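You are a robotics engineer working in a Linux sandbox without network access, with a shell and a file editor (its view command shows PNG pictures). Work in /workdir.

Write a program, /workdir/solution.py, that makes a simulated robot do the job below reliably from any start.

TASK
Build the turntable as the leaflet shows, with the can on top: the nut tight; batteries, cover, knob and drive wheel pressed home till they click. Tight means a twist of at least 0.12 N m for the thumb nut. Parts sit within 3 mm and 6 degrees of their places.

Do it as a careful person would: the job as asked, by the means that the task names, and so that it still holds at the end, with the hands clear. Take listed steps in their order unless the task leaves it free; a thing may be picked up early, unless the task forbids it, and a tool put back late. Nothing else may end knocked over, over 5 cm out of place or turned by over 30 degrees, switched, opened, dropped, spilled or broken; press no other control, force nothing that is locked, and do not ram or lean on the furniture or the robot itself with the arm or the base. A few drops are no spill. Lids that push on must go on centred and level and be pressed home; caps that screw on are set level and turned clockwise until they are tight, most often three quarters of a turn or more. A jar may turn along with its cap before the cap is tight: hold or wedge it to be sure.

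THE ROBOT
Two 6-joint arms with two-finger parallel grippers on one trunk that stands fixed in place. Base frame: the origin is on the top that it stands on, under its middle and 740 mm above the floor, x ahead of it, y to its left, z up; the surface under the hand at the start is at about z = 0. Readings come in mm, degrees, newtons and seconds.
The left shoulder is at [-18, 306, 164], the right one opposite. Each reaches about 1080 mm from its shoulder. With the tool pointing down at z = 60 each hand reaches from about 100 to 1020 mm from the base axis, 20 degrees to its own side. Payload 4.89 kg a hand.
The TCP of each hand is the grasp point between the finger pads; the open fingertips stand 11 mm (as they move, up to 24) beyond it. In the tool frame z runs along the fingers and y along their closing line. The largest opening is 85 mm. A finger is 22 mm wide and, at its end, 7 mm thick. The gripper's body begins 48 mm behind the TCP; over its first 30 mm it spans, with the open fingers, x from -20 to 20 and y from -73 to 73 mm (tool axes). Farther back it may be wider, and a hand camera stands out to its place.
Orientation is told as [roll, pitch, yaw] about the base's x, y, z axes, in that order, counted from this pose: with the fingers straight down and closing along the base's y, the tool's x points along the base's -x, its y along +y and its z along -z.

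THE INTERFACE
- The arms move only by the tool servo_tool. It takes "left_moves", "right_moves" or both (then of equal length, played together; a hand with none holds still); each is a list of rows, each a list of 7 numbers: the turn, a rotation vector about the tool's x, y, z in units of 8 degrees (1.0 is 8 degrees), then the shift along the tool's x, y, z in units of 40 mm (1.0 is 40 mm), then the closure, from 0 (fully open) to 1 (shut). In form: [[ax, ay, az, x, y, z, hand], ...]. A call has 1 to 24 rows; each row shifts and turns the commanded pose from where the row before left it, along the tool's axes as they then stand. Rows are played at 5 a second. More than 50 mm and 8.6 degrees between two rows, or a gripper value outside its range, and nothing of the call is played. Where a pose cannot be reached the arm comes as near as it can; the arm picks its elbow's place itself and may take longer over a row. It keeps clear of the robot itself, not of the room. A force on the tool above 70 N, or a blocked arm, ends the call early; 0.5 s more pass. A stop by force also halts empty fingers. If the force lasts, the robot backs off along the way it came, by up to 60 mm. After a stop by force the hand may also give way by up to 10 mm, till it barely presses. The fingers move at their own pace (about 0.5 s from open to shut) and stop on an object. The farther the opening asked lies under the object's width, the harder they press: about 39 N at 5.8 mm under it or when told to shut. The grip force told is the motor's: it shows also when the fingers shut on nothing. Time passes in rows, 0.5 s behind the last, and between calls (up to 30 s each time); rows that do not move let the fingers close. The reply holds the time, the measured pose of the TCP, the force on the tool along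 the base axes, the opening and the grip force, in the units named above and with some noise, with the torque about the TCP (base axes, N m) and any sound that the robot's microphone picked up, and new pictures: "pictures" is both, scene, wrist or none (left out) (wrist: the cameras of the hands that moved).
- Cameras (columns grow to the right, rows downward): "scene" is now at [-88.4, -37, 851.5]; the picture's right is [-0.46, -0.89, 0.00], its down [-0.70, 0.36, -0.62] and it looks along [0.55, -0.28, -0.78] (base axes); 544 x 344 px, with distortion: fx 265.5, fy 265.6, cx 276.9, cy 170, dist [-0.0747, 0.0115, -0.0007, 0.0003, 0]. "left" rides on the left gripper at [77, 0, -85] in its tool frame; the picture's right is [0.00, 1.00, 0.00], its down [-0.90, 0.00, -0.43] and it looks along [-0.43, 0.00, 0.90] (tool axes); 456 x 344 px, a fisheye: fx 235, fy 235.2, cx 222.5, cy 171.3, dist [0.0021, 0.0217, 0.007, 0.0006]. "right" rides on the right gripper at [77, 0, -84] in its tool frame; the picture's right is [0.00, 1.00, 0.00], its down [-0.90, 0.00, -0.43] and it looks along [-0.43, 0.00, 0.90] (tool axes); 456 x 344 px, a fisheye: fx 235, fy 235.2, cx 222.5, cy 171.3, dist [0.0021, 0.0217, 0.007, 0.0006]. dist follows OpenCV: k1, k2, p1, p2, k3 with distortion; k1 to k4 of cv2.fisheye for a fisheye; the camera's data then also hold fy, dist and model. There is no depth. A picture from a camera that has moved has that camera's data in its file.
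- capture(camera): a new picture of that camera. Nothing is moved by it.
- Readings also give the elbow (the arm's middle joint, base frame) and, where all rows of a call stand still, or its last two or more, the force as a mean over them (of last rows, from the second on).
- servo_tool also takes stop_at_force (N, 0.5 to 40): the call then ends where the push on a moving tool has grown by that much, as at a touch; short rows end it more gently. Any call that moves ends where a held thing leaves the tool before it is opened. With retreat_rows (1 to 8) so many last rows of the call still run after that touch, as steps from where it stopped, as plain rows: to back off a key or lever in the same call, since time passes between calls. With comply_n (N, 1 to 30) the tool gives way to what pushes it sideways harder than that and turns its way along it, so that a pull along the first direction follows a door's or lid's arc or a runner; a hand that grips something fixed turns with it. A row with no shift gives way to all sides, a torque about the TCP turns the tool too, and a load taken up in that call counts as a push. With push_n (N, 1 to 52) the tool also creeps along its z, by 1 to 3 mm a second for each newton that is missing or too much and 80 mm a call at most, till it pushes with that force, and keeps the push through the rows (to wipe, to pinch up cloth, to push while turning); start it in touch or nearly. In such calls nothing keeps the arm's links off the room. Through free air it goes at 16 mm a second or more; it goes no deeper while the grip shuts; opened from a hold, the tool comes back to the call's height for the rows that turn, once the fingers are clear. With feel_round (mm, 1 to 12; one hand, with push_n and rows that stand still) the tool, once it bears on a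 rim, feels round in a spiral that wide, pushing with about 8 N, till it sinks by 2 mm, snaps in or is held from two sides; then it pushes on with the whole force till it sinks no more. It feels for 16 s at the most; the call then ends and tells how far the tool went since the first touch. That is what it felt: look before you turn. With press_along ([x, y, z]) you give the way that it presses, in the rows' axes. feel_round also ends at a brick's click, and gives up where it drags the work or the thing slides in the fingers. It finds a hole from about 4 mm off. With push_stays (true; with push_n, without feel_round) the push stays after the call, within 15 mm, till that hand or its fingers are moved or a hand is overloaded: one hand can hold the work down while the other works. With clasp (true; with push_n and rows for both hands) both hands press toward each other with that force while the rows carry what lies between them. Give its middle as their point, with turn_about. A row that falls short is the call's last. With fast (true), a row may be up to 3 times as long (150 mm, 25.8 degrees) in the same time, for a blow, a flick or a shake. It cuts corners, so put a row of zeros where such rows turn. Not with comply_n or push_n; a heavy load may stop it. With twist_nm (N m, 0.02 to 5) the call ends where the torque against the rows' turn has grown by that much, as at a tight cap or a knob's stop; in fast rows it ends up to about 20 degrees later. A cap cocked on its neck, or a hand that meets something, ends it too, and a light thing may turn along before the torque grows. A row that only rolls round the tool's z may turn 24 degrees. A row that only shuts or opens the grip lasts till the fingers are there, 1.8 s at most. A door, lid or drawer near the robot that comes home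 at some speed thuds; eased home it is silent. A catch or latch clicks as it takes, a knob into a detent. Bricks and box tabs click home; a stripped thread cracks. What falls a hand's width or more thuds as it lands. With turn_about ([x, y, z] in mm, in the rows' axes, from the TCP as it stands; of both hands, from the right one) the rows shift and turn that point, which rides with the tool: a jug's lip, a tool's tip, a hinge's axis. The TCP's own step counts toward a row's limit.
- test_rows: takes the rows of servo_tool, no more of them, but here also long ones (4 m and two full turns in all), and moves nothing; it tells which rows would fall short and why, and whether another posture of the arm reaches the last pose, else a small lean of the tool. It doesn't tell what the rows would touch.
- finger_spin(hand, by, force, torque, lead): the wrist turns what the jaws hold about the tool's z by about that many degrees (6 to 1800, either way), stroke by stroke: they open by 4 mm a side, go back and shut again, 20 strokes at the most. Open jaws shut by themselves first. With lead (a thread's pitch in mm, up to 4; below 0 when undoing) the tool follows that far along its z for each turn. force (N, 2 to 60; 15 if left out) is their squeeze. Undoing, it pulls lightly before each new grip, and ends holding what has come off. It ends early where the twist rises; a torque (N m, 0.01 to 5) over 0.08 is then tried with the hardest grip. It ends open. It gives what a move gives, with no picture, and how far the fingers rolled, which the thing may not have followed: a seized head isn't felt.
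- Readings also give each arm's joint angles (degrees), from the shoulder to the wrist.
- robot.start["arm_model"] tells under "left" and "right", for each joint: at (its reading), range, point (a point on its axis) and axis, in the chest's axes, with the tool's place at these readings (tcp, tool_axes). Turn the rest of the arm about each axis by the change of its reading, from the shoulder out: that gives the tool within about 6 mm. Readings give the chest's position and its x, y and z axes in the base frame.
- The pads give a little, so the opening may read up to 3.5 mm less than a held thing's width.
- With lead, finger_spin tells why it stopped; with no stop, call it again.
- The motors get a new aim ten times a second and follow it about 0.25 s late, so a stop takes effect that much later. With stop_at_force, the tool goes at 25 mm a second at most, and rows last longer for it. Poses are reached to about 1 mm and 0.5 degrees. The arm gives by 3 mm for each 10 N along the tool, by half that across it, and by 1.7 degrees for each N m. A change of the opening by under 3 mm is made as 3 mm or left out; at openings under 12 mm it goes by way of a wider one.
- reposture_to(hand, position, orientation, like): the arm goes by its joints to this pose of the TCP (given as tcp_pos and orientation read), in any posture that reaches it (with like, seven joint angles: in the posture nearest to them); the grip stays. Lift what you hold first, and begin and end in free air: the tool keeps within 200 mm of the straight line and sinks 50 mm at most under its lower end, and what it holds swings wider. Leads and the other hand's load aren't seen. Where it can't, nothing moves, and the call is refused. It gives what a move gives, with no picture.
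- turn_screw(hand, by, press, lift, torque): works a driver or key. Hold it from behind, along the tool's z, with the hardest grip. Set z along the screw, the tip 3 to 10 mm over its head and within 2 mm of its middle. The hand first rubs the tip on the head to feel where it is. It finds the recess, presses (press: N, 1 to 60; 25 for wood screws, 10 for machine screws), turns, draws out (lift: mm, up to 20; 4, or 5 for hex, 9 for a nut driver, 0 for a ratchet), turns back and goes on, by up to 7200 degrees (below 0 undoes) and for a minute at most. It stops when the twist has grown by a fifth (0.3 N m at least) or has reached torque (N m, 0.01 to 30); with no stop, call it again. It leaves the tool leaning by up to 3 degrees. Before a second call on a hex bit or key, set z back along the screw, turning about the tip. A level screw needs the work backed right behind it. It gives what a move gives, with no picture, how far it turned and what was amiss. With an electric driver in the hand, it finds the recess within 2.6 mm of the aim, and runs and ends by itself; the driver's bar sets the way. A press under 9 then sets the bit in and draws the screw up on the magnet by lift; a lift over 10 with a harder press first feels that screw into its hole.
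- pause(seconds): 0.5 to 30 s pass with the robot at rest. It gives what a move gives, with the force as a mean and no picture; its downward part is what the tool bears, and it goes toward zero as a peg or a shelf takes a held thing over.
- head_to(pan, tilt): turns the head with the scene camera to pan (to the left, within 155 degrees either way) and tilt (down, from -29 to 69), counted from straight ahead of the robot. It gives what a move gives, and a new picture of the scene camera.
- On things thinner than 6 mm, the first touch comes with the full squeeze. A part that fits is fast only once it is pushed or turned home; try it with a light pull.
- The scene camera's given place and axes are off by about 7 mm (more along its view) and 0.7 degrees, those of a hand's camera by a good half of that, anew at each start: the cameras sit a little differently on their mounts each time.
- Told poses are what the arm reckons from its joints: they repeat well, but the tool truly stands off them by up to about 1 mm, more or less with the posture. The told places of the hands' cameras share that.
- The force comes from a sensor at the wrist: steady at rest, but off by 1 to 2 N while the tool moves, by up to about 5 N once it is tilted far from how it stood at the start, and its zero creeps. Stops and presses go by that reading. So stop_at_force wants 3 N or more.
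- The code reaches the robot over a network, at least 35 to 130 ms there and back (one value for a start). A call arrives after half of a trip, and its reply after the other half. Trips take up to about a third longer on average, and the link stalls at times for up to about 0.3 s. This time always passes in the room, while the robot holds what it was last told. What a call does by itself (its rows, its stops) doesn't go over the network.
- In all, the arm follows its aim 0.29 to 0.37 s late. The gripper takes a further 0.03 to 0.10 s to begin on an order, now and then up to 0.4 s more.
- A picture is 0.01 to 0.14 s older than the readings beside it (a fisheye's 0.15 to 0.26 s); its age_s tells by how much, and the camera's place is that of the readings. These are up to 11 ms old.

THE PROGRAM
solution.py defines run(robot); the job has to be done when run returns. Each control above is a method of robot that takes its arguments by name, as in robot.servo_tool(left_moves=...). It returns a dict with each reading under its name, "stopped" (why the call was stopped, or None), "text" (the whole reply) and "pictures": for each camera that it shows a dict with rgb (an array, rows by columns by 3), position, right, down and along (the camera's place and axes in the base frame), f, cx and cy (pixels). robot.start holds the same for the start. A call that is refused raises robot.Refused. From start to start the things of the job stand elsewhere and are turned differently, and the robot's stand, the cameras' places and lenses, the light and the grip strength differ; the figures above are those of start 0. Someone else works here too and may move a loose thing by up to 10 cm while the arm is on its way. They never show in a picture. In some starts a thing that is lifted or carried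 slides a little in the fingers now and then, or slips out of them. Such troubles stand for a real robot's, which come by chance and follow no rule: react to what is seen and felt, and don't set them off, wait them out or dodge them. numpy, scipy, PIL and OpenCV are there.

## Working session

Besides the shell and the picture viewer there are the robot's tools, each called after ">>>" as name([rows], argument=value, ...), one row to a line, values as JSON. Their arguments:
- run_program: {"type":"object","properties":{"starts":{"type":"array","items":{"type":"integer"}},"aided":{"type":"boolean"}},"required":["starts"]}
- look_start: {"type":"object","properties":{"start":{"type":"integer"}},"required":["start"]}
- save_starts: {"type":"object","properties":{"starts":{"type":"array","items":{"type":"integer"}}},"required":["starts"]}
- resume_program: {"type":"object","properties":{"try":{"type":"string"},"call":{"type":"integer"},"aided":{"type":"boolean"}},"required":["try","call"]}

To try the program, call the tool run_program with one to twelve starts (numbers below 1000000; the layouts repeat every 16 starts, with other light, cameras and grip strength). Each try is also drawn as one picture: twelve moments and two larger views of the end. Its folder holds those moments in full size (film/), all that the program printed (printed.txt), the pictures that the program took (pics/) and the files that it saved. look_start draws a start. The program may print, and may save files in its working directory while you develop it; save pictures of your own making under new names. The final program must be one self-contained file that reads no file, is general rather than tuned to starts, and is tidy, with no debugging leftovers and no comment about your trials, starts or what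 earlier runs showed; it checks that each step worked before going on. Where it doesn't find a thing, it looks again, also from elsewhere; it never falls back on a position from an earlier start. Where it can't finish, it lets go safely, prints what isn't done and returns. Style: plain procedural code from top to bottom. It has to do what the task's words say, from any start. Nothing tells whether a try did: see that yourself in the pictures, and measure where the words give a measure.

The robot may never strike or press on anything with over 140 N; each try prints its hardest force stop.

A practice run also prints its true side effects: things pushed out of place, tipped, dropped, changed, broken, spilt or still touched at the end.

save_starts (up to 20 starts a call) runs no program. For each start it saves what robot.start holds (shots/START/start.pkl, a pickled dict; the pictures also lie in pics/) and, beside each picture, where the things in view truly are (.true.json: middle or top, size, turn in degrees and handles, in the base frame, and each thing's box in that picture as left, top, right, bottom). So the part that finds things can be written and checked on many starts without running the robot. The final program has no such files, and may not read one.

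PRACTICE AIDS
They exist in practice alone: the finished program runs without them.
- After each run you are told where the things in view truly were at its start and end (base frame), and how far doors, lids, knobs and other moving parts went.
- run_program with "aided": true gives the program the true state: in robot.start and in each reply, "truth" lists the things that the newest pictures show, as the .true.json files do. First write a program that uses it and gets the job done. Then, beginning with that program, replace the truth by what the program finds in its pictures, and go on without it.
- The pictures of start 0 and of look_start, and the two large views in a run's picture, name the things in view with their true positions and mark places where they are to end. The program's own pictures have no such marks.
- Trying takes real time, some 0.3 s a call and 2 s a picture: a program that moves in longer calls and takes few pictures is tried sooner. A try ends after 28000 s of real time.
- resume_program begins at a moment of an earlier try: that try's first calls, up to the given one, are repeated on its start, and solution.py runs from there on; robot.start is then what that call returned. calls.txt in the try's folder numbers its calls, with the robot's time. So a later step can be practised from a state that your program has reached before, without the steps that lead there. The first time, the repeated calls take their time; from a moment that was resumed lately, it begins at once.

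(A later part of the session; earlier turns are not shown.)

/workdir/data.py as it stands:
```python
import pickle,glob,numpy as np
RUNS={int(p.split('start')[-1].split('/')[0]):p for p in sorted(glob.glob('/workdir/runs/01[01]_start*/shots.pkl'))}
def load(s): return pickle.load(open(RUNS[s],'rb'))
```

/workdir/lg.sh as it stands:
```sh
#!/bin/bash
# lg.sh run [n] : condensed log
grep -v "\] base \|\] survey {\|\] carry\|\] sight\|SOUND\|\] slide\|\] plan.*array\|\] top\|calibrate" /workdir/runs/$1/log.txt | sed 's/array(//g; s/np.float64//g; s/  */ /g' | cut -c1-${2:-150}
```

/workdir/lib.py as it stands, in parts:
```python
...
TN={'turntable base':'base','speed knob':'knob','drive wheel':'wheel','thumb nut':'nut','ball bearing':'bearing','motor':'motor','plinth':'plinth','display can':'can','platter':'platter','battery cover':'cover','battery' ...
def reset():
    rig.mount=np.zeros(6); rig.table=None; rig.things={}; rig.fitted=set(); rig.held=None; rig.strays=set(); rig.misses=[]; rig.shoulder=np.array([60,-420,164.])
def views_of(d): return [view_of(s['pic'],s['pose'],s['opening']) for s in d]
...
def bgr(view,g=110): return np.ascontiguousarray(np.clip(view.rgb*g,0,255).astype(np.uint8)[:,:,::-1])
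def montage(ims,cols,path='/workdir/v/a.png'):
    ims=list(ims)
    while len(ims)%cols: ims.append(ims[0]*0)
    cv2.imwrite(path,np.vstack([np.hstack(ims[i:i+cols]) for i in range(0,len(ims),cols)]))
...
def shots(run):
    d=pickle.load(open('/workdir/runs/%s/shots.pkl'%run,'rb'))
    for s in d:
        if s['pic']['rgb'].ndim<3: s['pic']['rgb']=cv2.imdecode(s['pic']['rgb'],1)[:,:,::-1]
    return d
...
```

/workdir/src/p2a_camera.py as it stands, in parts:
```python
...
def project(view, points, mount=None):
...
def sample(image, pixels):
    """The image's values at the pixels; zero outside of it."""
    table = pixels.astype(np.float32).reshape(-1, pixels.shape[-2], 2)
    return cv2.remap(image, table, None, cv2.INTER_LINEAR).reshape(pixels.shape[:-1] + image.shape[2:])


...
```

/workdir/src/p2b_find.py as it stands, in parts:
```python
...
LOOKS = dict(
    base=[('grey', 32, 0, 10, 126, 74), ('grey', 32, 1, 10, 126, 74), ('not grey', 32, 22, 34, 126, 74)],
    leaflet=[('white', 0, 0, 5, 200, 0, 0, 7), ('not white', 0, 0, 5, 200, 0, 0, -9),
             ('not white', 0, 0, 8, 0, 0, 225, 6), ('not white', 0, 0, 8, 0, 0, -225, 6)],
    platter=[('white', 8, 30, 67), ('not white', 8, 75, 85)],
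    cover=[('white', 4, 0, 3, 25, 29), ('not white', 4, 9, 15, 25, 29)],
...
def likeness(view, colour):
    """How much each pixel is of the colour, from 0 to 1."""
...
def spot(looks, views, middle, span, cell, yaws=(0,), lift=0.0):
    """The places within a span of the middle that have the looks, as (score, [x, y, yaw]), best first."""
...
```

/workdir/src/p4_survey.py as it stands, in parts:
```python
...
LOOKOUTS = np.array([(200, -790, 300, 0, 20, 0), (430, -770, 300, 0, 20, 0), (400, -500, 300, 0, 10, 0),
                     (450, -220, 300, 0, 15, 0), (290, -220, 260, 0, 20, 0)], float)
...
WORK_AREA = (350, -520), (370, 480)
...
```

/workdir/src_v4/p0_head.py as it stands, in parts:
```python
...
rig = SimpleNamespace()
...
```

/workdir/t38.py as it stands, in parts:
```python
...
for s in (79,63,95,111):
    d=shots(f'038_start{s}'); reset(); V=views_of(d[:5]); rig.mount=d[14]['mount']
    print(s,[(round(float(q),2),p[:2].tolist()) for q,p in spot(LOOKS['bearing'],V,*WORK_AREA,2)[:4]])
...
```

```bash
cd /workdir && cat src/p0_head.py src/p1_motion.py src/p2a_camera.py src/dev.py exp/r1.py mk.sh mkfinal.sh
```

```text
"""Builds the display turntable with the right arm, in the order of the leaflet.

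Lengths are in mm, angles in degrees. A pose of the hand is [x, y, z, yaw, pitch, roll]: the TCP,
the turn about the vertical, the lean about the closing line, and the lean across it.
"""
import functools
import itertools
from types import SimpleNamespace

import cv2
import numpy as np
from scipy import ndimage
from scipy.optimize import differential_evolution, least_squares, minimize
from scipy.spatial.transform import Rotation

DOWN = np.diag([-1.0, 1.0, -1.0])
UP = np.array([0.0, 0.0, 1.0])

rig = SimpleNamespace()


class Trouble(Exception):
    """A step cannot be finished."""


# ---------------------------------------------------------------- moving the hand

def axes(pose):
    """The tool's axes as the columns of a matrix."""
    return Rotation.from_euler('ZXY', [pose[3], pose[5], pose[4]], degrees=True).as_matrix() @ DOWN


def pose_with(tool):
    """A pose at the origin with the given axes."""
    yaw, roll, pitch = Rotation.from_matrix(tool @ DOWN).as_euler('ZXY', degrees=True)
    return np.array([0, 0, 0, yaw, pitch, roll])


def wrap(angle, period=360.0):
    return (angle + period / 2) % period - period / 2


def heading(angle):
    return np.array([np.cos(np.radians(angle)), np.sin(np.radians(angle)), 0.0])


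def shifted(pose, by):
    return np.r_[pose[:3] + by, pose[3:]]


def backed(pose, by):
    """The pose drawn back along the fingers."""
    return shifted(pose, -by * axes(pose)[:, 2])


def finger_reach(opening):
    """How far the fingertips stand beyond the TCP."""
    return 24.0 - 13.0 * (opening / 85.0) ** 2.8


def measured():
    """The hand's pose, its yaw counted through as many turns as the arm's first and last joint have made."""
    turn = Rotation.from_euler('xyz', rig.reading['right_orientation'], degrees=True)
    yaw, roll, pitch = turn.as_euler('ZXY', degrees=True)
    first, *_, last = rig.reading['right_joint angles']
    return np.r_[rig.reading['right_tcp_pos'], first - last + wrap(yaw - first + last), pitch, roll]


def rows_through(poses):
    rows, last = [], rig.pose
    for pose in poses:
        frame = axes(last)
        turn = Rotation.from_matrix(frame.T @ axes(pose)).as_rotvec(degrees=True)
        row = np.r_[turn / 8, frame.T @ (pose[:3] - last[:3]) / 40, 1 - rig.opening / 85]
        rows.append([float(value) for value in row.round(6)])
        last = pose
    return rows


def in_steps(poses, step):
    """Even steps along the way from the commanded pose through the given ones."""
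    way = np.array([rig.pose, *poses])
    legs = np.diff(way, axis=0)
    rows = np.maximum(np.linalg.norm(legs[:, :3], axis=1) / step, np.linalg.norm(legs[:, 3:], axis=1) / 7.5)
    marks = np.r_[0, np.cumsum(rows + 1e-9)]
    at = np.linspace(0, marks[-1], int(np.ceil(marks[-1])) + 1)[1:]
    return list(np.array([np.interp(at, marks, column) for column in way.T]).T)


def take_reading(reading):
    rig.reading = reading
    rig.clicked = rig.clicked or any(word in str(reading.get('heard')) for word in ('snap', 'click'))


def resync():
    """Take the measured pose for the commanded one, after the robot has changed that itself."""
    rig.pose, rig.trust = measured(), 1


def play(poses, step=40.0, rest=0, **options):
    """Move through the poses and rest for some rows; returns why it stopped early, or None."""
    steps = in_steps(poses, step) if len(poses) else []
    steps += [steps[-1] if steps else rig.pose] * rest
    while steps:
        part, steps = steps[:24], steps[24:]
        first = rig.pose
        take_reading(rig.robot.servo_tool(right_moves=rows_through(part), **options))
        rig.pose = part[-1]
        if rig.held and rig.reading['right_opening'] < rig.held.width - 4:
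            name, rig.held = rig.held.name, None
            resync()
            raise Trouble(f'the {name} slipped out')
        if rig.reading['stopped']:
            way = rig.pose[:3] - first[:3]
            if 'as was asked' in rig.reading['stopped'] and way.any():
                share = (measured()[:3] - first[:3]) @ way / (way @ way)
                rig.pose, rig.trust = first + share * (rig.pose - first), min(rig.trust, 3)
            else:
                resync()
            return rig.reading['stopped']
        if 'right hand out of reach' in rig.reading['text']:
            resync()
            return 'out of reach'
    return None


def move(*poses, step=40.0, rest=2):
    """A move through free air, which has to arrive."""
    stopped = play(poses, step, rest)
    if stopped:
        raise Trouble(f'the arm was stopped ({stopped})')
    error = measured() - rig.pose
    if np.abs(error).max() > 4:
        resync()
        raise Trouble('the arm fell short of its aim')
    if rest:
        rig.trust = min(rig.trust + 1, 10)
        rig.pose = rig.pose + error / rig.trust


def set_opening(opening):
    """Drive the fingers to an opening; returns the opening that they reach."""
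    rig.opening = float(np.clip(opening, 0, 85))
    play([], rest=2)
    return rig.reading['right_opening']


def force():
    return np.array(rig.reading['right_ft_force'])


def park_left_arm(start):
    """Take the left hand up and to its own side, out of the right arm's way."""
    x, y, z = start['left_tcp_pos']
    frame = Rotation.from_euler('xyz', start['left_orientation'], degrees=True).as_matrix() @ DOWN
    rows = []
    for shift, count in (([0, 0, 370 - z], 4), ([380 - x, 260 - y, 0], 14)):
        rows += [[0, 0, 0, *map(float, frame.T @ shift / 40 / count), 0]] * count
    take_reading(rig.robot.servo_tool(left_moves=rows))


# ---------------------------------------------------------------- the hand's camera

def camera_frame(view, mount=None):
    """Axes and place of the camera, corrected for how it sits on its mount."""
    mount = rig.mount if mount is None else mount
    return view.axes @ Rotation.from_rotvec(mount[3:], degrees=True).as_matrix(), view.place + view.axes @ mount[:3]


def project(view, points, mount=None):
    frame, eye = camera_frame(view, mount)
    local = (points - eye) @ frame
    aside = np.hypot(local[..., 0], local[..., 1]) + 1e-9
    angle = np.arctan2(aside, local[..., 2])
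    scale = angle * np.polyval([*view.dist[::-1], 1], angle ** 2) / aside
    return view.centre + view.focal * scale[..., None] * local[..., :2]


def sample(image, pixels):
    """The image's values at the pixels; zero outside of it."""
    table = pixels.astype(np.float32).reshape(-1, pixels.shape[-2], 2)
    return cv2.remap(image, table, None, cv2.INTER_LINEAR).reshape(pixels.shape[:-1] + image.shape[2:])


def cover_up(view, points, convex=True):
    """Mark the outline round the points, or the one through them, as hiding what lies behind."""
    pixels = project(view, points).round().astype(np.int32)
    rim = cv2.convexHull(pixels) if convex else pixels
    cv2.fillPoly(view.clear, [rim], 0)
    cv2.polylines(view.clear, [rim], True, 0, 5)


def view_of(picture, pose, opening):
    """A picture with its colours told against the table's, and with the fingers masked."""
    frame = Rotation.from_matrix(np.array([picture['right'], picture['down'], picture['along']]).T).as_matrix()
    view = SimpleNamespace(axes=frame, place=np.array(picture['position']), dist=picture["dist"], pose=pose, colours={},
                           focal=np.array([picture['f'], picture['fy']]), centre=np.array([picture['cx'], picture['cy']]))
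    rgb = picture['rgb'].astype(np.float32)
    rows, columns = np.indices(rgb.shape[:2])
    view.clear = (np.hypot(columns - view.centre[0], rows - view.centre[1]) < 1.1 * view.focal[0]).astype(np.float32)
    view.clear[[0, 1, -2, -1]] = view.clear[:, [0, 1, -2, -1]] = 0
    hand = hand_points(opening)
    for side in (-1, 1):
        cover_up(view, pose[:3] + hand[(side * hand[:, 1] > 0) & (abs(hand[:, 0]) < 20)] @ axes(pose).T)
        cover_up(view, pose[:3] + np.array([(15, side * y, z) for y in (30, 75) for z in (-35, -60, -80)]) @ axes(pose).T)
    cover_up(view, pose[:3] + np.array([(20, y, z) for y in (-30, 30) for z in (-48, -70)]) @ axes(pose).T)

    seen = rgb[view.clear > 0] + 1
    if rig.table is None:
        rig.table = np.median(seen[seen[:, 1] > 0.54 * (seen[:, 0] + seen[:, 2])], axis=0)
    table = seen[np.ptp(np.log(seen / rig.table), axis=1) < 0.08]
    if len(table) > 3000:
        rig.table = rig.table * np.median(table[:, 1]) / rig.table[1]
    view.rgb = rgb / rig.table * TABLE_RGB
    red, green, blue = np.log(cv2.GaussianBlur(view.rgb, (0, 0), 0.7) + 0.08).transpose(2, 0, 1)
    view.tones = np.dstack([red - green, blue - green, (red + green + blue) / 3])
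    return view


def look():
    picture = rig.robot.capture(camera='right')['pictures']['right']
    return view_of(picture, measured(), rig.reading['right_opening'])


def across(view, points, tangents):
    """Pixels of points on an outline, and unit vectors across the outline in the picture."""
    pixels = project(view, points)
    along = project(view, points + 0.1 * tangents) - pixels
    return pixels, along[:, ::-1] * [1, -1] / np.linalg.norm(along, axis=1, keepdims=True)


def box_outline(u, v, z, half_u, half_v, corner, step):
    """Points and tangents along the straight sides of a level rectangle, anticlockwise."""
    points, tangents = [], []
    for angle, out, half in ((0, half_u, half_v), (90, half_v, half_u), (180, half_u, half_v), (270, half_v, half_u)):
        for along in np.linspace(corner - half, half - corner, int(2 * (half - corner) / step) + 1):
            points.append([u, v, z] + out * heading(angle) + along * heading(angle + 90))
            tangents.append(heading(angle + 90))
    return np.array(points), np.array(tangents)


def ring_outline(u, v, z, radius, count):
    angles = np.arange(count) * 360 / count
    return [u, v, z] + radius * np.array([heading(a) for a in angles]), np.array([heading(a + 90) for a in angles])


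def base_edges(view, place, reach):
    """Where the deck's edges show in a view, each searched within some pixels of where it is expected.

    Each row holds a point of the base, its pixel, the edge's normal (zero if not met) and whether it runs along u.
    """
    light = view.rgb.mean(axis=2)
    green = 3 * (view.rgb[..., 1] - light)
    outlines = [(box_outline(0, 0, DECK, 140, 88, 18, 6), green)]
    if 'cover' not in rig.fitted:
        outlines.append((box_outline(*WELL, DECK, 26.75, 31, 4, 4), light))
    if 'motor' not in rig.fitted:
        outlines.append((ring_outline(*SOCKET, DECK, 13.1, 24), light))
    edges = []
    steps = np.arange(-reach - 3, reach + 3.1, 0.25)
    for (local, tangents), image in outlines:
        lengthwise = abs(tangents[:, 0]) > 0.7
        points, tangents = from_frame(place, local), from_frame([0, 0, place[2]], tangents)
        pixels, normals = across(view, points, tangents)
        outward = np.cross(tangents, UP)
        normals *= np.sign(np.sum((project(view, points + outward) - pixels) * normals, axis=1))[:, None]
        strips = [pixels[:, None] + steps[:, None] * normals[:, None] + side * (normals[:, None, ::-1] * [1, -1])
                  for side in (-1, 0, 1)]
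        rise = 4 * ndimage.gaussian_filter1d(np.mean([sample(image, strip) for strip in strips], 0), 3.2, 1, order=1)
        rise = rise[:, 12:-12]
        best = rise.argmax(axis=1)
        before, peak, after = (rise[np.arange(len(best)), np.clip(best + k, 0, rise.shape[1] - 1)] for k in (-1, 0, 1))
        offset = steps[12 + best] + 0.125 * (before - after) / np.minimum(before - 2 * peak + after, -1e-9)
        shown = sample(view.clear, strips[1]).min(axis=1) > 0.9
        if image is green:
            shown &= np.sum((points - view.place) * outward, axis=1) > 5
            shown &= sample(likeness(view, 'white'), strips[1]).max(axis=1) < 0.5
        met = (peak > 0.02) & (peak > before) & (peak > after)
        edges.append(np.c_[local, pixels + offset[:, None] * normals, normals * met[:, None], lengthwise][shown])
    return np.vstack(edges)


def fit_base(views, reaches, leeway):
    """Fit the base's place and the camera's seat to the deck's edges; returns the share of them that agree.

    leeway is how far each of nine figures may be off: x, y and yaw, then the camera's shift and turn.
    The share is that of the worst view and, in it, of the worse of the base's two directions that show.
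    """
    first = np.r_[rig.things['base'][:3], rig.mount]

    def gaps(change):
        place, mount = np.split(first + change * leeway, [3])
        return [np.sum((edge[:, 3:5] - project(view, from_frame(place, edge[:, :3]), mount)) * edge[:, 5:7], axis=1)
                for view, edge in zip(views, edges)]

    change = np.zeros(9)
    for reach in reaches:
        edges = [base_edges(view, rig.things['base'], reach) for view in views]
        change = least_squares(lambda change: np.concatenate(gaps(change) + [0.3 * change]), change,
                               loss='soft_l1' if reach > 3 else 'cauchy', f_scale=0.15 * reach).x
        rig.things['base'], rig.mount = np.split(first + change * leeway, [3])
    shares = []
    for gap, edge in zip(gaps(change), edges):
        agree = (abs(gap) < 0.8) & edge[:, 5:7].any(axis=1)
        enough = np.clip(len(edge), 5, 10)
        shares += [agree[edge[:, 7] == way].mean() for way in (0, 1) if np.sum(edge[:, 7] == way) >= enough]
    return min(shares, default=0.0)

# ---- dev
import pickle
np.set_printoptions(precision=1,suppress=True,linewidth=200)
DEV=SimpleNamespace(shots=[],log=open('log.txt','w'),truth=None,tag='')
def note(*a):
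    print('[%d]'%len(DEV.shots),*a,file=DEV.log,flush=True)
def look():
    r=rig.robot.capture(camera='right'); DEV.truth=r.get('truth')
    held=getattr(rig,'held',None)
    DEV.shots.append(dict(tag=DEV.tag,pic=r['pictures']['right'],pose=measured(),opening=rig.reading['right_opening'],truth=r.get('truth'),mount=rig.mount.copy(),things={k:v.copy() for k,v in rig.things.items()},held=held and dict(vars(held)),fitted=list(rig.fitted)))
    return view_of(r['pictures']['right'],measured(),rig.reading['right_opening'])
def dsave():
    for s in DEV.shots: s['pic']=dict(s['pic'],rgb=cv2.imencode('.jpg',s['pic']['rgb'][:,:,::-1],[cv2.IMWRITE_JPEG_QUALITY,97,cv2.IMWRITE_JPEG_SAMPLING_FACTOR,0x111111])[1])
    pickle.dump(DEV.shots,open('shots.pkl','wb'))
_take_reading=take_reading
def take_reading(reading):
    _take_reading(reading)
    extra={k:v for k,v in reading.items() if 'sound' in k or 'hear' in k or 'micro' in k}
    if extra and any(extra.values()): note('SOUND',extra)
    if reading['stopped'] and 'as was asked' not in reading['stopped']: note('STOPPED',reading['stopped'])
_search=search
def search(name):
    try: return _search(name)
    except Trouble as e:
        DEV.lost=getattr(DEV,'lost',0)+1
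        if DEV.lost>=2: raise SystemError(str(e))
        raise
_set_right=set_right
def set_right(*a):
    try: return _set_right(*a)
    except Trouble as e:
        DEV.lost=getattr(DEV,'lost',0)+0.5*('no way' in str(e))
        if DEV.lost>=2: raise SystemError(str(e))
        raise
def run(robot):
    begin(robot)
    try:
        survey()
        for name in SEATS:
            DEV.tag=name
            fit(name)
        free_hand(); lift(40)
        print('done')
    except (Trouble,SystemError) as e: print('FAILED',e,rig.pose); note('FAILED',e)
    finally: dsave()
#!/bin/bash
cd /workdir; cat src/p0_head.py src/pc_const.py src/p1_motion.py src/p3_plan.py src/p2a_camera.py src/p2b_find.py src/p2c_pose.py src/p4_survey.py src/p5_pick.py src/p6_seat.py src/p6_stray.py src/p6_begin.py src/dev.py $1 > solution.py; python -m py_compile solution.py
#!/bin/bash
cd /workdir; cat src/p0_head.py src/pc_const.py src/p1_motion.py src/p3_plan.py src/p2a_camera.py src/p2b_find.py src/p2c_pose.py src/p4_survey.py src/p5_pick.py src/p6_seat.py src/p6_stray.py src/p6_begin.py src/p7_run.py | grep -v '^ *note(' > solution.py; python -m py_compile solution.py; python -m pyflakes solution.py 2>/dev/null; grep -n "note" solution.py; wc solution.py
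```

```bash
cd /workdir && cat > t39.py <<'E'
from lib import *
ims=[]
for s in (79,63,95,111):
    d=shots(f'038_start{s}'); reset(); V=views_of(d[:5]); rig.mount=d[14]['mount']
    print(s,[(round(float(q),2),p[:2].tolist()) for q,p in spot(LOOKS['bearing'],V,*WORK_AREA,2)[:4]])
    for patch in LOOKS['bearing']:
        print('   ',patch,[(round(float(q),2)) for q,p in spot([patch],V,np.array([35,-754.]),0,2)[:4]])
    p=np.array([35,-754,8.])
    v=V[0]
    c=project(v,p); w=30*v.focal[0]/np.linalg.norm(p-v.place)
    px=(c+(np.indices((200,200)).T/100-1)*w).astype(np.float32)
    ims.append(cv2.remap(bgr(v),px,None,cv2.INTER_CUBIC))
    for col in ('rose','red'):
        ims.append(np.repeat((255*cv2.remap(likeness(v,col),px,None,cv2.INTER_LINEAR)).astype(np.uint8)[...,None],3,2))
    print(sample(v.tones,project(v,np.array([[35+k,-754,10.] for k in range(-14,15,2)]))).T)
montage(ims,6)
E
python t39.py; ./lg.sh 038_start79 200 | grep -n -i "bearing" | head -40
```

```text
79 [(0.32, [166.0, -174.0]), (0.3, [166.0, -212.0]), (0.3, [638.0, -442.0]), (0.3, [164.0, -264.0])]
    ('not rose', 10, 0, 2.5) [0.24]
    ('not bronze', 10, 0, 3.5) [0.98]
    ('rose', 10, 6, 10) [0.96]
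    ('not rose', 10, 16, 22) [0.98]
    ('not red', 10, 0, 4) [0.98]
[[-0.08  0.03  0.2   0.32  0.3   0.2   0.11  0.12  0.22  0.29  0.35  0.34  0.22  0.06 -0.06]
 [-0.12 -0.1  -0.07 -0.05 -0.04 -0.06 -0.08 -0.07 -0.04 -0.02 -0.02 -0.02 -0.04 -0.11 -0.16]
 [-0.09 -0.19 -0.34 -0.4  -0.4  -0.57 -0.94 -1.19 -0.95 -0.56 -0.37 -0.3  -0.27 -0.36 -0.42]]
63 [(0.84, [36.0, -754.0]), (0.36, [692.0, -626.0]), (0.28, [388.0, -62.0]), (0.28, [170.0, -174.0])]
    ('not rose', 10, 0, 2.5) [0.93]
    ('not bronze', 10, 0, 3.5) [0.98]
    ('rose', 10, 6, 10) [0.94]
    ('not rose', 10, 16, 22) [0.98]
    ('not red', 10, 0, 4) [0.98]
[[-0.12 -0.04  0.07  0.19  0.2   0.13  0.03 -0.04 -0.02  0.04  0.12  0.18  0.14  0.06 -0.03]
 [-0.12 -0.08 -0.04 -0.02 -0.01 -0.02 -0.03 -0.04 -0.02 -0.   -0.    0.   -0.   -0.02 -0.07]
 [ 0.09  0.19  0.27  0.18  0.2   0.08 -0.27 -0.44 -0.26  0.03  0.25  0.23  0.32  0.24 -0.1 ]]
95 [(0.7, [34.0, -756.0]), (0.34, [686.0, -624.0]), (0.29, [654.0, -428.0]), (0.28, [636.0, -440.0])]
    ('not rose', 10, 0, 2.5) [0.75]
    ('not bronze', 10, 0, 3.5) [0.98]
    ('rose', 10, 6, 10) [0.92]
    ('not rose', 10, 16, 22) [0.98]
    ('not red', 10, 0, 4) [0.98]
[[-0.09  0.01  0.17  0.25  0.18  0.08  0.    0.    0.06  0.16  0.23  0.22  0.13  0.02 -0.09]
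 [-0.13 -0.09 -0.05 -0.03 -0.05 -0.08 -0.1  -0.08 -0.06 -0.04 -0.03 -0.04 -0.05 -0.1  -0.15]
 [-0.01 -0.03 -0.14 -0.2  -0.23 -0.39 -0.55 -0.5  -0.32 -0.18 -0.16 -0.16 -0.18 -0.35 -0.4 ]]
111 [(0.68, [36.0, -756.0]), (0.33, [692.0, -624.0]), (0.32, [622.0, -556.0]), (0.29, [614.0, -568.0])]
    ('not rose', 10, 0, 2.5) [0.53]
    ('not bronze', 10, 0, 3.5) [0.98]
    ('rose', 10, 6, 10) [0.94]
    ('not rose', 10, 16, 22) [0.98]
    ('not red', 10, 0, 4) [0.98]
[[-0.13 -0.05  0.09  0.23  0.24  0.16  0.07  0.02  0.06  0.15  0.25  0.3   0.23  0.1  -0.05]
 [-0.13 -0.1  -0.06 -0.03 -0.04 -0.08 -0.1  -0.08 -0.06 -0.04 -0.02 -0.   -0.01 -0.06 -0.13]
 [-0.11 -0.08 -0.13 -0.22 -0.24 -0.34 -0.56 -0.68 -0.57 -0.35 -0.22 -0.21 -0.19 -0.34 -0.42]]
37:[52] TROUBLE the bearing is not where it was [386.1 -61.9 93.5 30. 0. 0. ]
39:[62] examine bearing [396. -74. 12.] 0.29 [393.8 -70.4 2.2] [ 9. -99. 11.]
40:[62] examine bearing [354. -70. 12.] 0.28 [370.7 -67.9 3. ] [ -4. -99. 11.]
41:[66] examine bearing [402. -24. 12.] 0.34 [398.2 -15.4 2.7] [100. -2. 6.]
42:[66] examine bearing [396. -74. 12.] 0.32 [395.2 -70.8 2.6] [ 88. -21. 43.]
43:[70] examine bearing [394. -74. 12.] 0.36 [396.4 -57.7 0.8] [95. -5. 31.]
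44:[70] examine bearing [322. -66. 12.] 0.27 [337.3 -73. 2.5] [ -3. 100. 5.]
45:[74] examine bearing [322. -66. 12.] 0.28 [330.4 -62.9 2.7] [ 4. -100. 4.]
46:[74] examine bearing [354. -70. 12.] 0.3 [359.8 -66.5 2.3] [ 5. -99. 11.]
47:[80] survey again ['bearing'] {'bearing': [ 34., -756., 0., 0.])}
48:[84] examine bearing [402. -20. 12.] 0.31 [398.3 -19.9 2.6] [99. -1. 11.]
49:[84] examine bearing [396. -74. 12.] 0.32 [394.8 -70.8 3.5] [ 88. -19. 43.]
50:[88] examine bearing [396. -74. 12.] 0.31 [394.4 -71.3 4.1] [ 88. -17. 43.]
51:[88] examine bearing [350. -70. 12.] 0.28 [365.3 -76.6 2.4] [ -6. 100. 1.]
52:[92] examine bearing [402. -26. 12.] 0.33 [395.7 -40.6 2.8] [100. -3. 6.]
53:[92] examine bearing [406. 12. 12.] 0.32 [402.4 19.4 3.1] [100. -6. 7.]
54:[96] examine bearing [354. -70. 12.] 0.28 [368.9 -67.2 2.6] [ 3. -100. 7.]
55:[96] examine bearing [314. -66. 12.] 0.27 [314.9 -70.3 2.6] [-7. 99. 8.]
56:[96] TROUBLE the bearing was not found [375.5 -84.7 61. 159.7 -0. 0. ]
58:[106] examine bearing [396. -74. 12.] 0.32 [393.9 -60.3 3.3] [99. -4. 14.]
59:[106] examine bearing [354. -70. 12.] 0.3 [369.9 -67.5 2.8] [ -4. -99. 11.]
60:[110] examine bearing [402. -28. 12.] 0.32 [399. -12.3 3.1] [100. -3. 9.]
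61:[110] examine bearing [396. -74. 12.] 0.32 [394.5 -70.7 2.9] [ 89. -22. 40.]
62:[114] examine bearing [352. -70. 12.] 0.28 [364.3 -66.3 2.8] [ 2. -100. 4.]
63:[114] examine bearing [320. -66. 12.] 0.27 [315.6 -60.5 3.1] [ 4. -100. 1.]
64:[118] examine bearing [318. -66. 12.] 0.31 [332.2 -63.2 2.8] [ 5. -100. 5.]
65:[118] examine bearing [348. -70. 12.] 0.32 [358.7 -66.2 2.8] [ 4. -100. 4.]
66:[124] survey again ['bearing'] {'bearing': [288., -50., 0., 0.])}
67:[128] examine bearing [402. -24. 12.] 0.31 [395.7 -39.1 3.1] [99. -5. 12.]
68:[128] examine bearing [396. -74. 12.] 0.32 [395.2 -71.3 2.7] [ 86. -23. 46.]
69:[132] examine bearing [396. -74. 12.] 0.32 [394.2 -59.2 2.5] [99. -3. 15.]
70:[132] examine bearing [354. -70. 12.] 0.28 [368.8 -67.4 3.4] [ 2. -100. 1.]
71:[136] examine bearing [404. -8. 12.] 0.32 [398.3 -19.7 2.5] [99. -6. 12.]
72:[136] examine bearing [408. 22. 12.] 0.32 [403. 19. 2.] [99. -6. 12.]
73:[140] examine bearing [354. -70. 12.] 0.29 [370.4 -67.2 3.6] [ 0. -100. 10.]
74:[140] examine bearing [318. -66. 12.] 0.28 [320.6 -71.4 3.3] [ -7. 100. 1.]
75:[140] FAILED the bearing was not found
```

View /workdir/v/a.png

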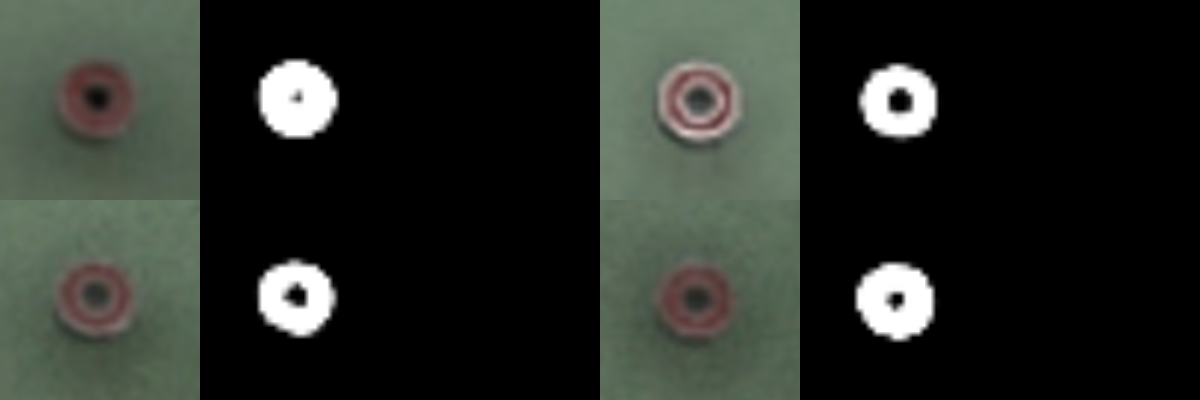

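```bash
cd /workdir && ls runs | wc -l && ls runs/*/shots.pkl | wc -l && ls runs/*/shots.pkl | sed 's/runs\///; s/\/shots.pkl//' | tr '\n' ' ' && cat data.py | head -30 && ls runs/038_start79 runs/034_start48 && nproc && free -g && cat summ.py
```

```text
97
67
003_start0 004_start0 005_start0 007_start0 008_start0 010_start14 010_start6 011_start1 011_start2 011_start3 011_start4 011_start5 011_start7 011_start8 011_start9 012_start3 014_start3 015_start3 016_start3 017_start3 019_start0 019_start14 021_start11 021_start12 021_start13 022_start0 022_start13 023_start1 023_start15 024_start12 024_start6 028_start17 028_start18 028_start19 028_start22 029_start20 029_start21 031_start38 031_start44 032_start23 032_start24 032_start25 032_start26 032_start27 032_start29 032_start30 032_start31 033_start32 033_start35 033_start42 033_start46 036_start60 036_start61 036_start62 036_start63 038_start111 038_start63 038_start68 038_start70 038_start74 038_start76 038_start77 038_start78 038_start79 038_start86 038_start90 038_start95 import pickle,glob,numpy as np
RUNS={int(p.split('start')[-1].split('/')[0]):p for p in sorted(glob.glob('/workdir/runs/01[01]_start*/shots.pkl'))}
def load(s): return pickle.load(open(RUNS[s],'rb'))
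runs/034_start48:
calls.txt
film
film.png
pics
printed.txt
solution.py

runs/038_start79:
calls.txt
film
film.png
log.txt
pics
printed.txt
shots.pkl
solution.py
2
               total        used        free      shared  buff/cache   available
Mem:               3           0           3           0           0           3
Swap:              0           0           0
import sys,glob,re
for f in sorted(sum((glob.glob('runs/%s*/log.txt'%a) for a in sys.argv[1:]),[])):
    out=[];n=0;name=''
    for l in open(f):
        l=re.sub(r'\s+',' ',l).strip(); k,t=l.split(' ',1)
        if t.startswith('grip ') and not t[5].isdigit(): name=re.match(r'grip (\D+( \d )?)',t).group(1).strip(); n=0
        if t.startswith('sunk'): n+=1
        if t.startswith('slide') and abs(float(t.split()[1]))>2.8: out.append(k+name+' '+t)
        if t.startswith('base ') and float(t.split()[1])<0.65: out.append(k+t)
        if t.startswith('calibrate') and float(t.split()[1])<0.65: out.append(k+t)
        if t.startswith('pressed'):
            h=float(re.search(r' (-?\d+\.\d) \[',t).group(1))
            if abs(h)>0.9 or (t.endswith('False') and name in('battery','knob','cover','wheel')): out.append(k+t)
        if t.startswith('in seat'):
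            m=re.search(r'\[(.*?)\] \[(.*?)\] (\S+)',t); sc=float((m.group(1) or '0').split(',')[0]); e=[float(x) for x in m.group(2).split()]
            if sc<0.6 or (e[0]**2+e[1]**2)**.5>dict(battery=4,roller=2.8).get(name,1.6): out.append(k+t[:60])
            if n>3: out.append('%s%s %d sinks'%(k,name,n))
        if t.startswith(('TROUBLE','NOT HOME','FAILED','blocked','drawn','GAVE')) or (t.startswith('STOPPED') and 'twist' not in t and 'left the tool' not in t): out.append(k+t[:100])
    print(f.split('/')[1],' | '.join(out))
```

```bash
cd /workdir && ls shots | head -30; ls shots/0; cat shots/0/*scene*.true.json 2>/dev/null | head -c 600; ls shots/0/pics; head -30 runs/034_start48/calls.txt
```

```text
0
1
10
11
12
13
14
15
2
3
4
5
6
7
8
9
pics
start.pkl
000_left.json
000_left.png
000_left.true.json
000_right.json
000_right.png
000_right.true.json
000_scene.json
000_scene.png
000_scene.true.json
1 4.3 s servo_tool
2 5.5 s servo_tool
3 7.6 s servo_tool
4 7.6 s capture
5 10.0 s servo_tool
6 10.0 s capture
7 12.6 s servo_tool
8 12.6 s capture
9 15.4 s servo_tool
10 15.4 s capture
11 17.6 s servo_tool
12 17.6 s capture
13 23.9 s servo_tool
14 23.9 s capture
15 27.5 s servo_tool
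16 27.5 s capture
17 33.1 s servo_tool
18 36.8 s servo_tool
19 36.9 s capture
20 40.6 s servo_tool
21 40.6 s capture
22 42.8 s servo_tool
23 42.8 s capture
24 45.2 s servo_tool
25 45.2 s capture
26 48.8 s test_rows
27 48.8 s test_rows
28 48.9 s test_rows
29 48.9 s test_rows
30 53.3 s servo_tool
```

```bash
cd /workdir && cat src/p3_plan.py
```

```text
# ---------------------------------------------------------------- choosing poses and ways

def polar(point):
    x, y = point[:2] - rig.shoulder[:2]
    return np.hypot(x, y), np.degrees(np.arctan2(y, x))


def arm_margin(pose):
    """Roughly how far the arm stays from folding onto itself, and the angle of its last joint."""
    frame = axes(pose)
    tcp = pose[:3] - rig.shoulder
    wrist = tcp - 242 * frame[:, 2]
    swing = np.degrees(np.arctan2(wrist[1], wrist[0]) - np.arcsin(min(1, 127 / np.hypot(*wrist[:2]))))
    side = heading(swing + 90)
    link = np.cross(frame[:, 2], side)
    fold = wrist - 100 * link / np.linalg.norm(link)
    points = np.array([tcp - back * frame[:, 2] for back in (90, 140, 190, 242)] + [tcp + frame @ [85, 0, -100]])
    gaps = np.linalg.norm(points - np.clip(points @ side, 0, 170)[:, None] * side, axis=1)
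    margin = min(np.hypot(fold @ heading(swing), fold[2]) - 157, np.hypot(*wrist[:2]) - 196, gaps[:4].min() - 143, gaps[4] - 103)
    return margin, swing - pose[3]


def unwound(pose):
    """The same pose, with its yaw counted so that the last joint stays within its range."""
    joint = arm_margin(pose)[1]
    return pose + np.array([0, 0, 0, joint - wrap(joint), 0, 0])


def hand_points(opening):
    """Points on the outside of fingers, linkage, body and camera, in the tool's frame."""
    half, tip = opening / 2, finger_reach(opening)
    points = []
    for x, y, z in ((11, half, tip), (11, half + 7, tip), (9, half + 14, tip - 6), (11, half + 14, tip - 22),
                    (11, half, tip - 37), (15, half + 28, tip - 44), (15, 45 + half * 0.7, tip - 70),
                    (20, 66 + half * 0.17, -80), (20, 20, -50), (28, 28, -105), (28, 28, -150)):
        points += [(i * x, j * y, z) for i in (-1, 0, 1) for j in (-1, 1)]
    points += [(x, y, z) for x, z in ((70, -84), (98, -98), (55, -110), (-62, -85), (-35, -85)) for y in (-20, 0, 20)]
    return np.array(points)


def arm_points(pose, opening):
    """Points on the outside of hand and wrist at a pose."""
    wrist = [(x, y, z) for x in (-45, 45) for y in (-45, 45) for z in (-200, -290)]
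    return pose[:3] + np.vstack([hand_points(opening), wrist]) @ axes(pose).T


def held_points(pose, held):
    """Points on the outside of a held part at a pose of the hand."""
    return pose[:3] + (held.origin + hull(kind_of(held.name)) @ held.frame.T) @ axes(pose).T


def to_frame(place, points):
    """Points in the frame of a thing that stands at [x, y, yaw, z]."""
    offset = points - np.r_[place[:2], 0]
    return np.stack([offset @ heading(place[2]), offset @ heading(place[2] + 90), offset[..., 2]], -1)


def from_frame(place, points):
    points = np.asarray(points, float)
    return (np.r_[place[:2], 0] + points[..., :1] * heading(place[2]) + points[..., 1:2] * heading(place[2] + 90)
            + points[..., 2:] * UP)


def surroundings(points, reach=0.0, ignore=()):
    """For each thing: how far aside of it the points are, less their reach, and how high it is there."""
    for name, place in rig.things.items():
        u, v, _ = to_frame(place, points).T
        if name in ignore:
            continue
        if name == 'leaflet':
            yield np.maximum(abs(u) - 210, -v - 6) - reach, np.clip(1.85 * (v + 6 + reach), 0, 265)
            yield WALL - v - reach, 300.0
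        elif name == 'base':
            yield np.maximum(abs(u) - 140, abs(v) - 88) - reach, DECK
            for (a, b), radius, height in FITTINGS:
                yield np.hypot(u - a, v - b) - radius - reach, height
        else:
            radius, height = SIZE[kind_of(name)]
            yield np.hypot(u, v) - radius - reach, place[3] + height


def hand_room(poses, opening, ignore=()):
    """The least distance of the hand from the things on the table."""
    points = np.vstack([arm_points(pose, opening) for pose in poses])
    gaps = [np.maximum(aside, points[:, 2] - top).min() for aside, top in surroundings(points, 0, ignore)]
    return min(gaps + [points[:, 2].min() + 20])


def headroom(pose):
    """How far the hand could sink, with what it holds, and still pass well over everything."""
    points = arm_points(pose, rig.opening)
    reach = np.full(len(points), 12.0)
    if rig.held:
        load = held_points(pose, rig.held)
        foot = np.r_[load[:, :2].mean(axis=0), load[:, 2].min()]
        points = np.vstack([points, foot])
        reach = np.r_[reach, np.hypot(*(load - foot).T[:2]).max() + 12]
    ground = np.full(len(points), BOARD)
    for aside, top in surroundings(points, reach):
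        ground = np.maximum(ground, (aside < 0) * top)
    return (points[:, 2] - ground).min() - 10


def column(pose, rise, height):
    """The way down to a pose from the given height: along the fingers, the last part straight down."""
    low = shifted(pose, rise * UP)
    return [backed(low, max(0.0, height - low[2]) / -axes(pose)[2, 2]), low, pose]


def swing_between(first, last, bulge=0.0):
    """A way round the arm's foot, bent outward wherever the arm would fold onto itself."""
    (r0, a0), (r1, a1) = polar(first), polar(last)
    count = max((np.linalg.norm(last[:3] - first[:3]) + abs(bulge)) / 14, np.abs(last[3:] - first[3:]).max() / 8)
    margins = [min(arm_margin(pose)[0], 25) for pose in (first, last)]
    way = [first]
    for share in np.linspace(0, 1, int(count) + 2)[1:-1]:
        pose = first + share * (last - first)
        outward = heading(a0 + share * (a1 - a0))
        pose[:2] = rig.shoulder[:2] + (r0 + share * (r1 - r0) + bulge * np.sin(np.pi * share)) * outward[:2]
        wanted = min(25, margins[0] + 150 * share, margins[1] + 150 * (1 - share))
        for _ in range(60):
            if arm_margin(pose)[0] >= wanted:
                break
            pose = shifted(pose, 4 * outward)
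        way.append(pose)
    return np.array(way + [last])


def playable(poses):
    return 'every row is in reach' in rig.robot.test_rows(right_moves=rows_through(poses))['text']


def in_reach(poses):
    """Whether the arm gets to the first pose and on through the others, with a little to spare."""
    way = list(swing_between(column(rig.pose, 0, poses[0][2])[0], poses[0]))
    way = way[::-max(1, len(way) // 8)][::-1] + poses[1:]
    inward = -4 * heading(polar(poses[-1])[1])
    way += [shifted(poses[-1], inward - 3 * UP), shifted(poses[-2], inward)]
    return playable(way)


def lift(by):
    """Raise the hand straight up; from where the arm is at its limit, also toward the middle of its reach."""
    goal = shifted(rig.pose, by * UP)
    distance, angle = polar(goal)
    if play([goal], step=12, rest=2):
        move(shifted(goal, 15 * np.sign(450 - distance) * heading(angle)), step=12)


def travel(goal):
    """Go to a pose in free air by a way that is clear of everything."""
    for height in range(int(np.median([rig.pose[2], goal[2], 170])), 400, 15):
        way = swing_between(column(rig.pose, 0, height)[0], column(goal, 0, height)[0])
        if all(headroom(pose) > 5 for pose in way):
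            break
    move(*way, goal)


def low_way(goal, bulge):
    """A way for the held part that follows the height of what lies beneath it, and the cost of that way."""
    way = swing_between(rig.pose, goal, bulge)
    for pose in way:
        wanted = min(arm_margin(pose)[0], 25)
        pose[2] -= headroom(pose)
        while arm_margin(pose)[0] < wanted and pose[2] < 400:
            pose[2] += 5
    gone = np.r_[0, np.cumsum(np.linalg.norm(np.diff(way[:, :2], axis=0), axis=1) + 1)]
    heights = ndimage.maximum_filter1d(way[:, 2], 3)
    heights[[0, -1]] = np.maximum(heights[[0, -1]], [rig.pose[2], goal[2]])
    way[:, 2] = (heights - abs(gone[:, None] - gone)).max(axis=1)
    return (way[1:, 2] - rig.held.origin[2]) @ np.diff(gone), way


def carry(goal):
    """Bring the held part to a pose, calmly and by the way on which it has least to fall."""
    for _, way in sorted((low_way(goal, bulge) for bulge in range(-200, 151, 50)), key=lambda option: option[0]):
        if playable(way[::len(way) // 24 + 1]):
            break
    note('carry', len(way), way[::max(1, len(way) // 10), 2] - rig.held.origin[2], min(arm_margin(pose)[0] for pose in way))
    move(*way, goal, step=9)
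```

```bash
cd /workdir && cat > t40.py <<'E'
from lib import *
import json,os
out={}
for f in sorted(glob.glob('runs/0*/shots.pkl')):
    run=f.split('/')[1]
    if int(run[:3])<19: continue
    d=pickle.load(open(f,'rb'))
    if len(d)<13: continue
    if np.abs(np.array([s['pose'][:3] for s in d[:5]])-LOOKOUTS[:,:3]).max()>40: print('skip',run); continue
    k=next((i for i,s in enumerate(d) if 'knob' in s.get('things',{})),None)
    if k is None: continue
    first=d[k-11:k-6]
    for s in first:
        if s['pic']['rgb'].ndim<3: s['pic']['rgb']=cv2.imdecode(s['pic']['rgb'],1)[:,:,::-1]
    out[run]=dict(shots=first,mount=d[k]['mount'],things=d[k]['things'])
    print(run,k,len(d[k]['things']))
pickle.dump(out,open('surv.pkl','wb'))
T={}
for L in range(16):
    T[L]={}
    for f in glob.glob(f'shots/{L}/pics/*.true.json'):
        j=json.load(open(f))
        for t in (j if isinstance(j,list) else j['things']):
            if t['name'] in TN:
                l=T[L].setdefault(TN[t['name']],[]); p=[round(x) for x in t['centre'][:2]]
                if p not in l: l.append(p)
    print(L,{k:len(v) for k,v in T[L].items()})
pickle.dump(T,open('laytruth.pkl','wb'))
E
python t40.py 2>&1 | cut -c1-220 | tail -62
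```

```text
019_start14 11 17
021_start11 11 17
021_start12 11 17
021_start13 22 17
022_start0 11 17
022_start13 11 17
023_start1 11 17
023_start15 11 17
024_start12 11 17
024_start6 11 17
028_start17 11 17
028_start18 11 17
028_start19 11 17
028_start22 22 17
029_start20 11 17
029_start21 11 17
031_start38 11 17
031_start44 11 17
032_start23 11 17
032_start24 11 17
032_start25 11 17
032_start26 11 17
032_start27 11 17
032_start29 22 17
032_start30 11 17
032_start31 11 17
033_start32 11 17
033_start35 11 17
033_start42 11 17
033_start46 11 17
036_start60 22 17
036_start61 11 17
036_start62 11 17
036_start63 22 17
038_start111 11 17
038_start63 11 17
038_start68 11 17
038_start70 11 17
038_start74 11 17
038_start76 11 17
038_start77 11 17
038_start78 11 17
038_start79 11 17
038_start86 22 17
038_start90 11 17
038_start95 11 17
0 {'base': 1, 'motor': 1, 'roller': 4, 'bearing': 1, 'platter': 1, 'plinth': 1, 'can': 1, 'battery': 2, 'cover': 1, 'knob': 1, 'wheel': 1, 'nut': 1}
1 {'base': 1, 'motor': 1, 'roller': 4, 'bearing': 1, 'platter': 1, 'plinth': 1, 'can': 1, 'battery': 2, 'cover': 1, 'knob': 1, 'wheel': 1, 'nut': 1}
2 {'base': 1, 'motor': 1, 'roller': 4, 'bearing': 1, 'platter': 1, 'plinth': 1, 'can': 1, 'battery': 2, 'cover': 1, 'knob': 1, 'wheel': 1, 'nut': 1}
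3 {'base': 1, 'motor': 1, 'roller': 4, 'bearing': 1, 'platter': 1, 'plinth': 1, 'can': 1, 'battery': 2, 'cover': 1, 'knob': 1, 'wheel': 1, 'nut': 1}
4 {'base': 1, 'motor': 1, 'roller': 4, 'bearing': 1, 'platter': 1, 'plinth': 1, 'can': 1, 'battery': 2, 'cover': 1, 'knob': 1, 'wheel': 1, 'nut': 1}
5 {'base': 1, 'motor': 1, 'roller': 4, 'bearing': 1, 'platter': 1, 'plinth': 1, 'can': 1, 'battery': 2, 'cover': 1, 'knob': 1, 'wheel': 1, 'nut': 1}
6 {'base': 1, 'motor': 1, 'roller': 4, 'bearing': 1, 'platter': 1, 'plinth': 1, 'can': 1, 'battery': 2, 'cover': 1, 'knob': 1, 'wheel': 1, 'nut': 1}
7 {'base': 1, 'motor': 1, 'roller': 4, 'bearing': 1, 'platter': 1, 'plinth': 1, 'can': 1, 'battery': 2, 'cover': 1, 'knob': 1, 'wheel': 1, 'nut': 1}
8 {'base': 1, 'motor': 1, 'roller': 4, 'bearing': 1, 'platter': 1, 'plinth': 1, 'can': 1, 'battery': 2, 'cover': 1, 'knob': 1, 'wheel': 1, 'nut': 1}
9 {'base': 1, 'motor': 1, 'roller': 4, 'bearing': 1, 'platter': 1, 'plinth': 1, 'can': 1, 'battery': 2, 'cover': 1, 'knob': 1, 'wheel': 1, 'nut': 1}
10 {'base': 1, 'motor': 1, 'roller': 4, 'bearing': 1, 'platter': 1, 'plinth': 1, 'can': 1, 'battery': 2, 'cover': 1, 'knob': 1, 'wheel': 1, 'nut': 1}
11 {'base': 1, 'motor': 1, 'roller': 4, 'bearing': 1, 'platter': 1, 'plinth': 1, 'can': 1, 'battery': 2, 'cover': 1, 'knob': 1, 'wheel': 1, 'nut': 1}
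12 {'base': 1, 'motor': 1, 'roller': 4, 'bearing': 1, 'platter': 1, 'plinth': 1, 'can': 1, 'battery': 2, 'cover': 1, 'knob': 1, 'wheel': 1, 'nut': 1}
13 {'base': 1, 'motor': 1, 'roller': 4, 'bearing': 1, 'platter': 1, 'plinth': 1, 'can': 1, 'battery': 2, 'cover': 1, 'knob': 1, 'wheel': 1, 'nut': 1}
14 {'base': 1, 'motor': 1, 'roller': 4, 'bearing': 1, 'platter': 1, 'plinth': 1, 'can': 1, 'battery': 2, 'cover': 1, 'knob': 1, 'wheel': 1, 'nut': 1}
15 {'base': 1, 'motor': 1, 'roller': 4, 'bearing': 1, 'platter': 1, 'plinth': 1, 'can': 1, 'battery': 2, 'cover': 1, 'knob': 1, 'wheel': 1, 'nut': 1}
```

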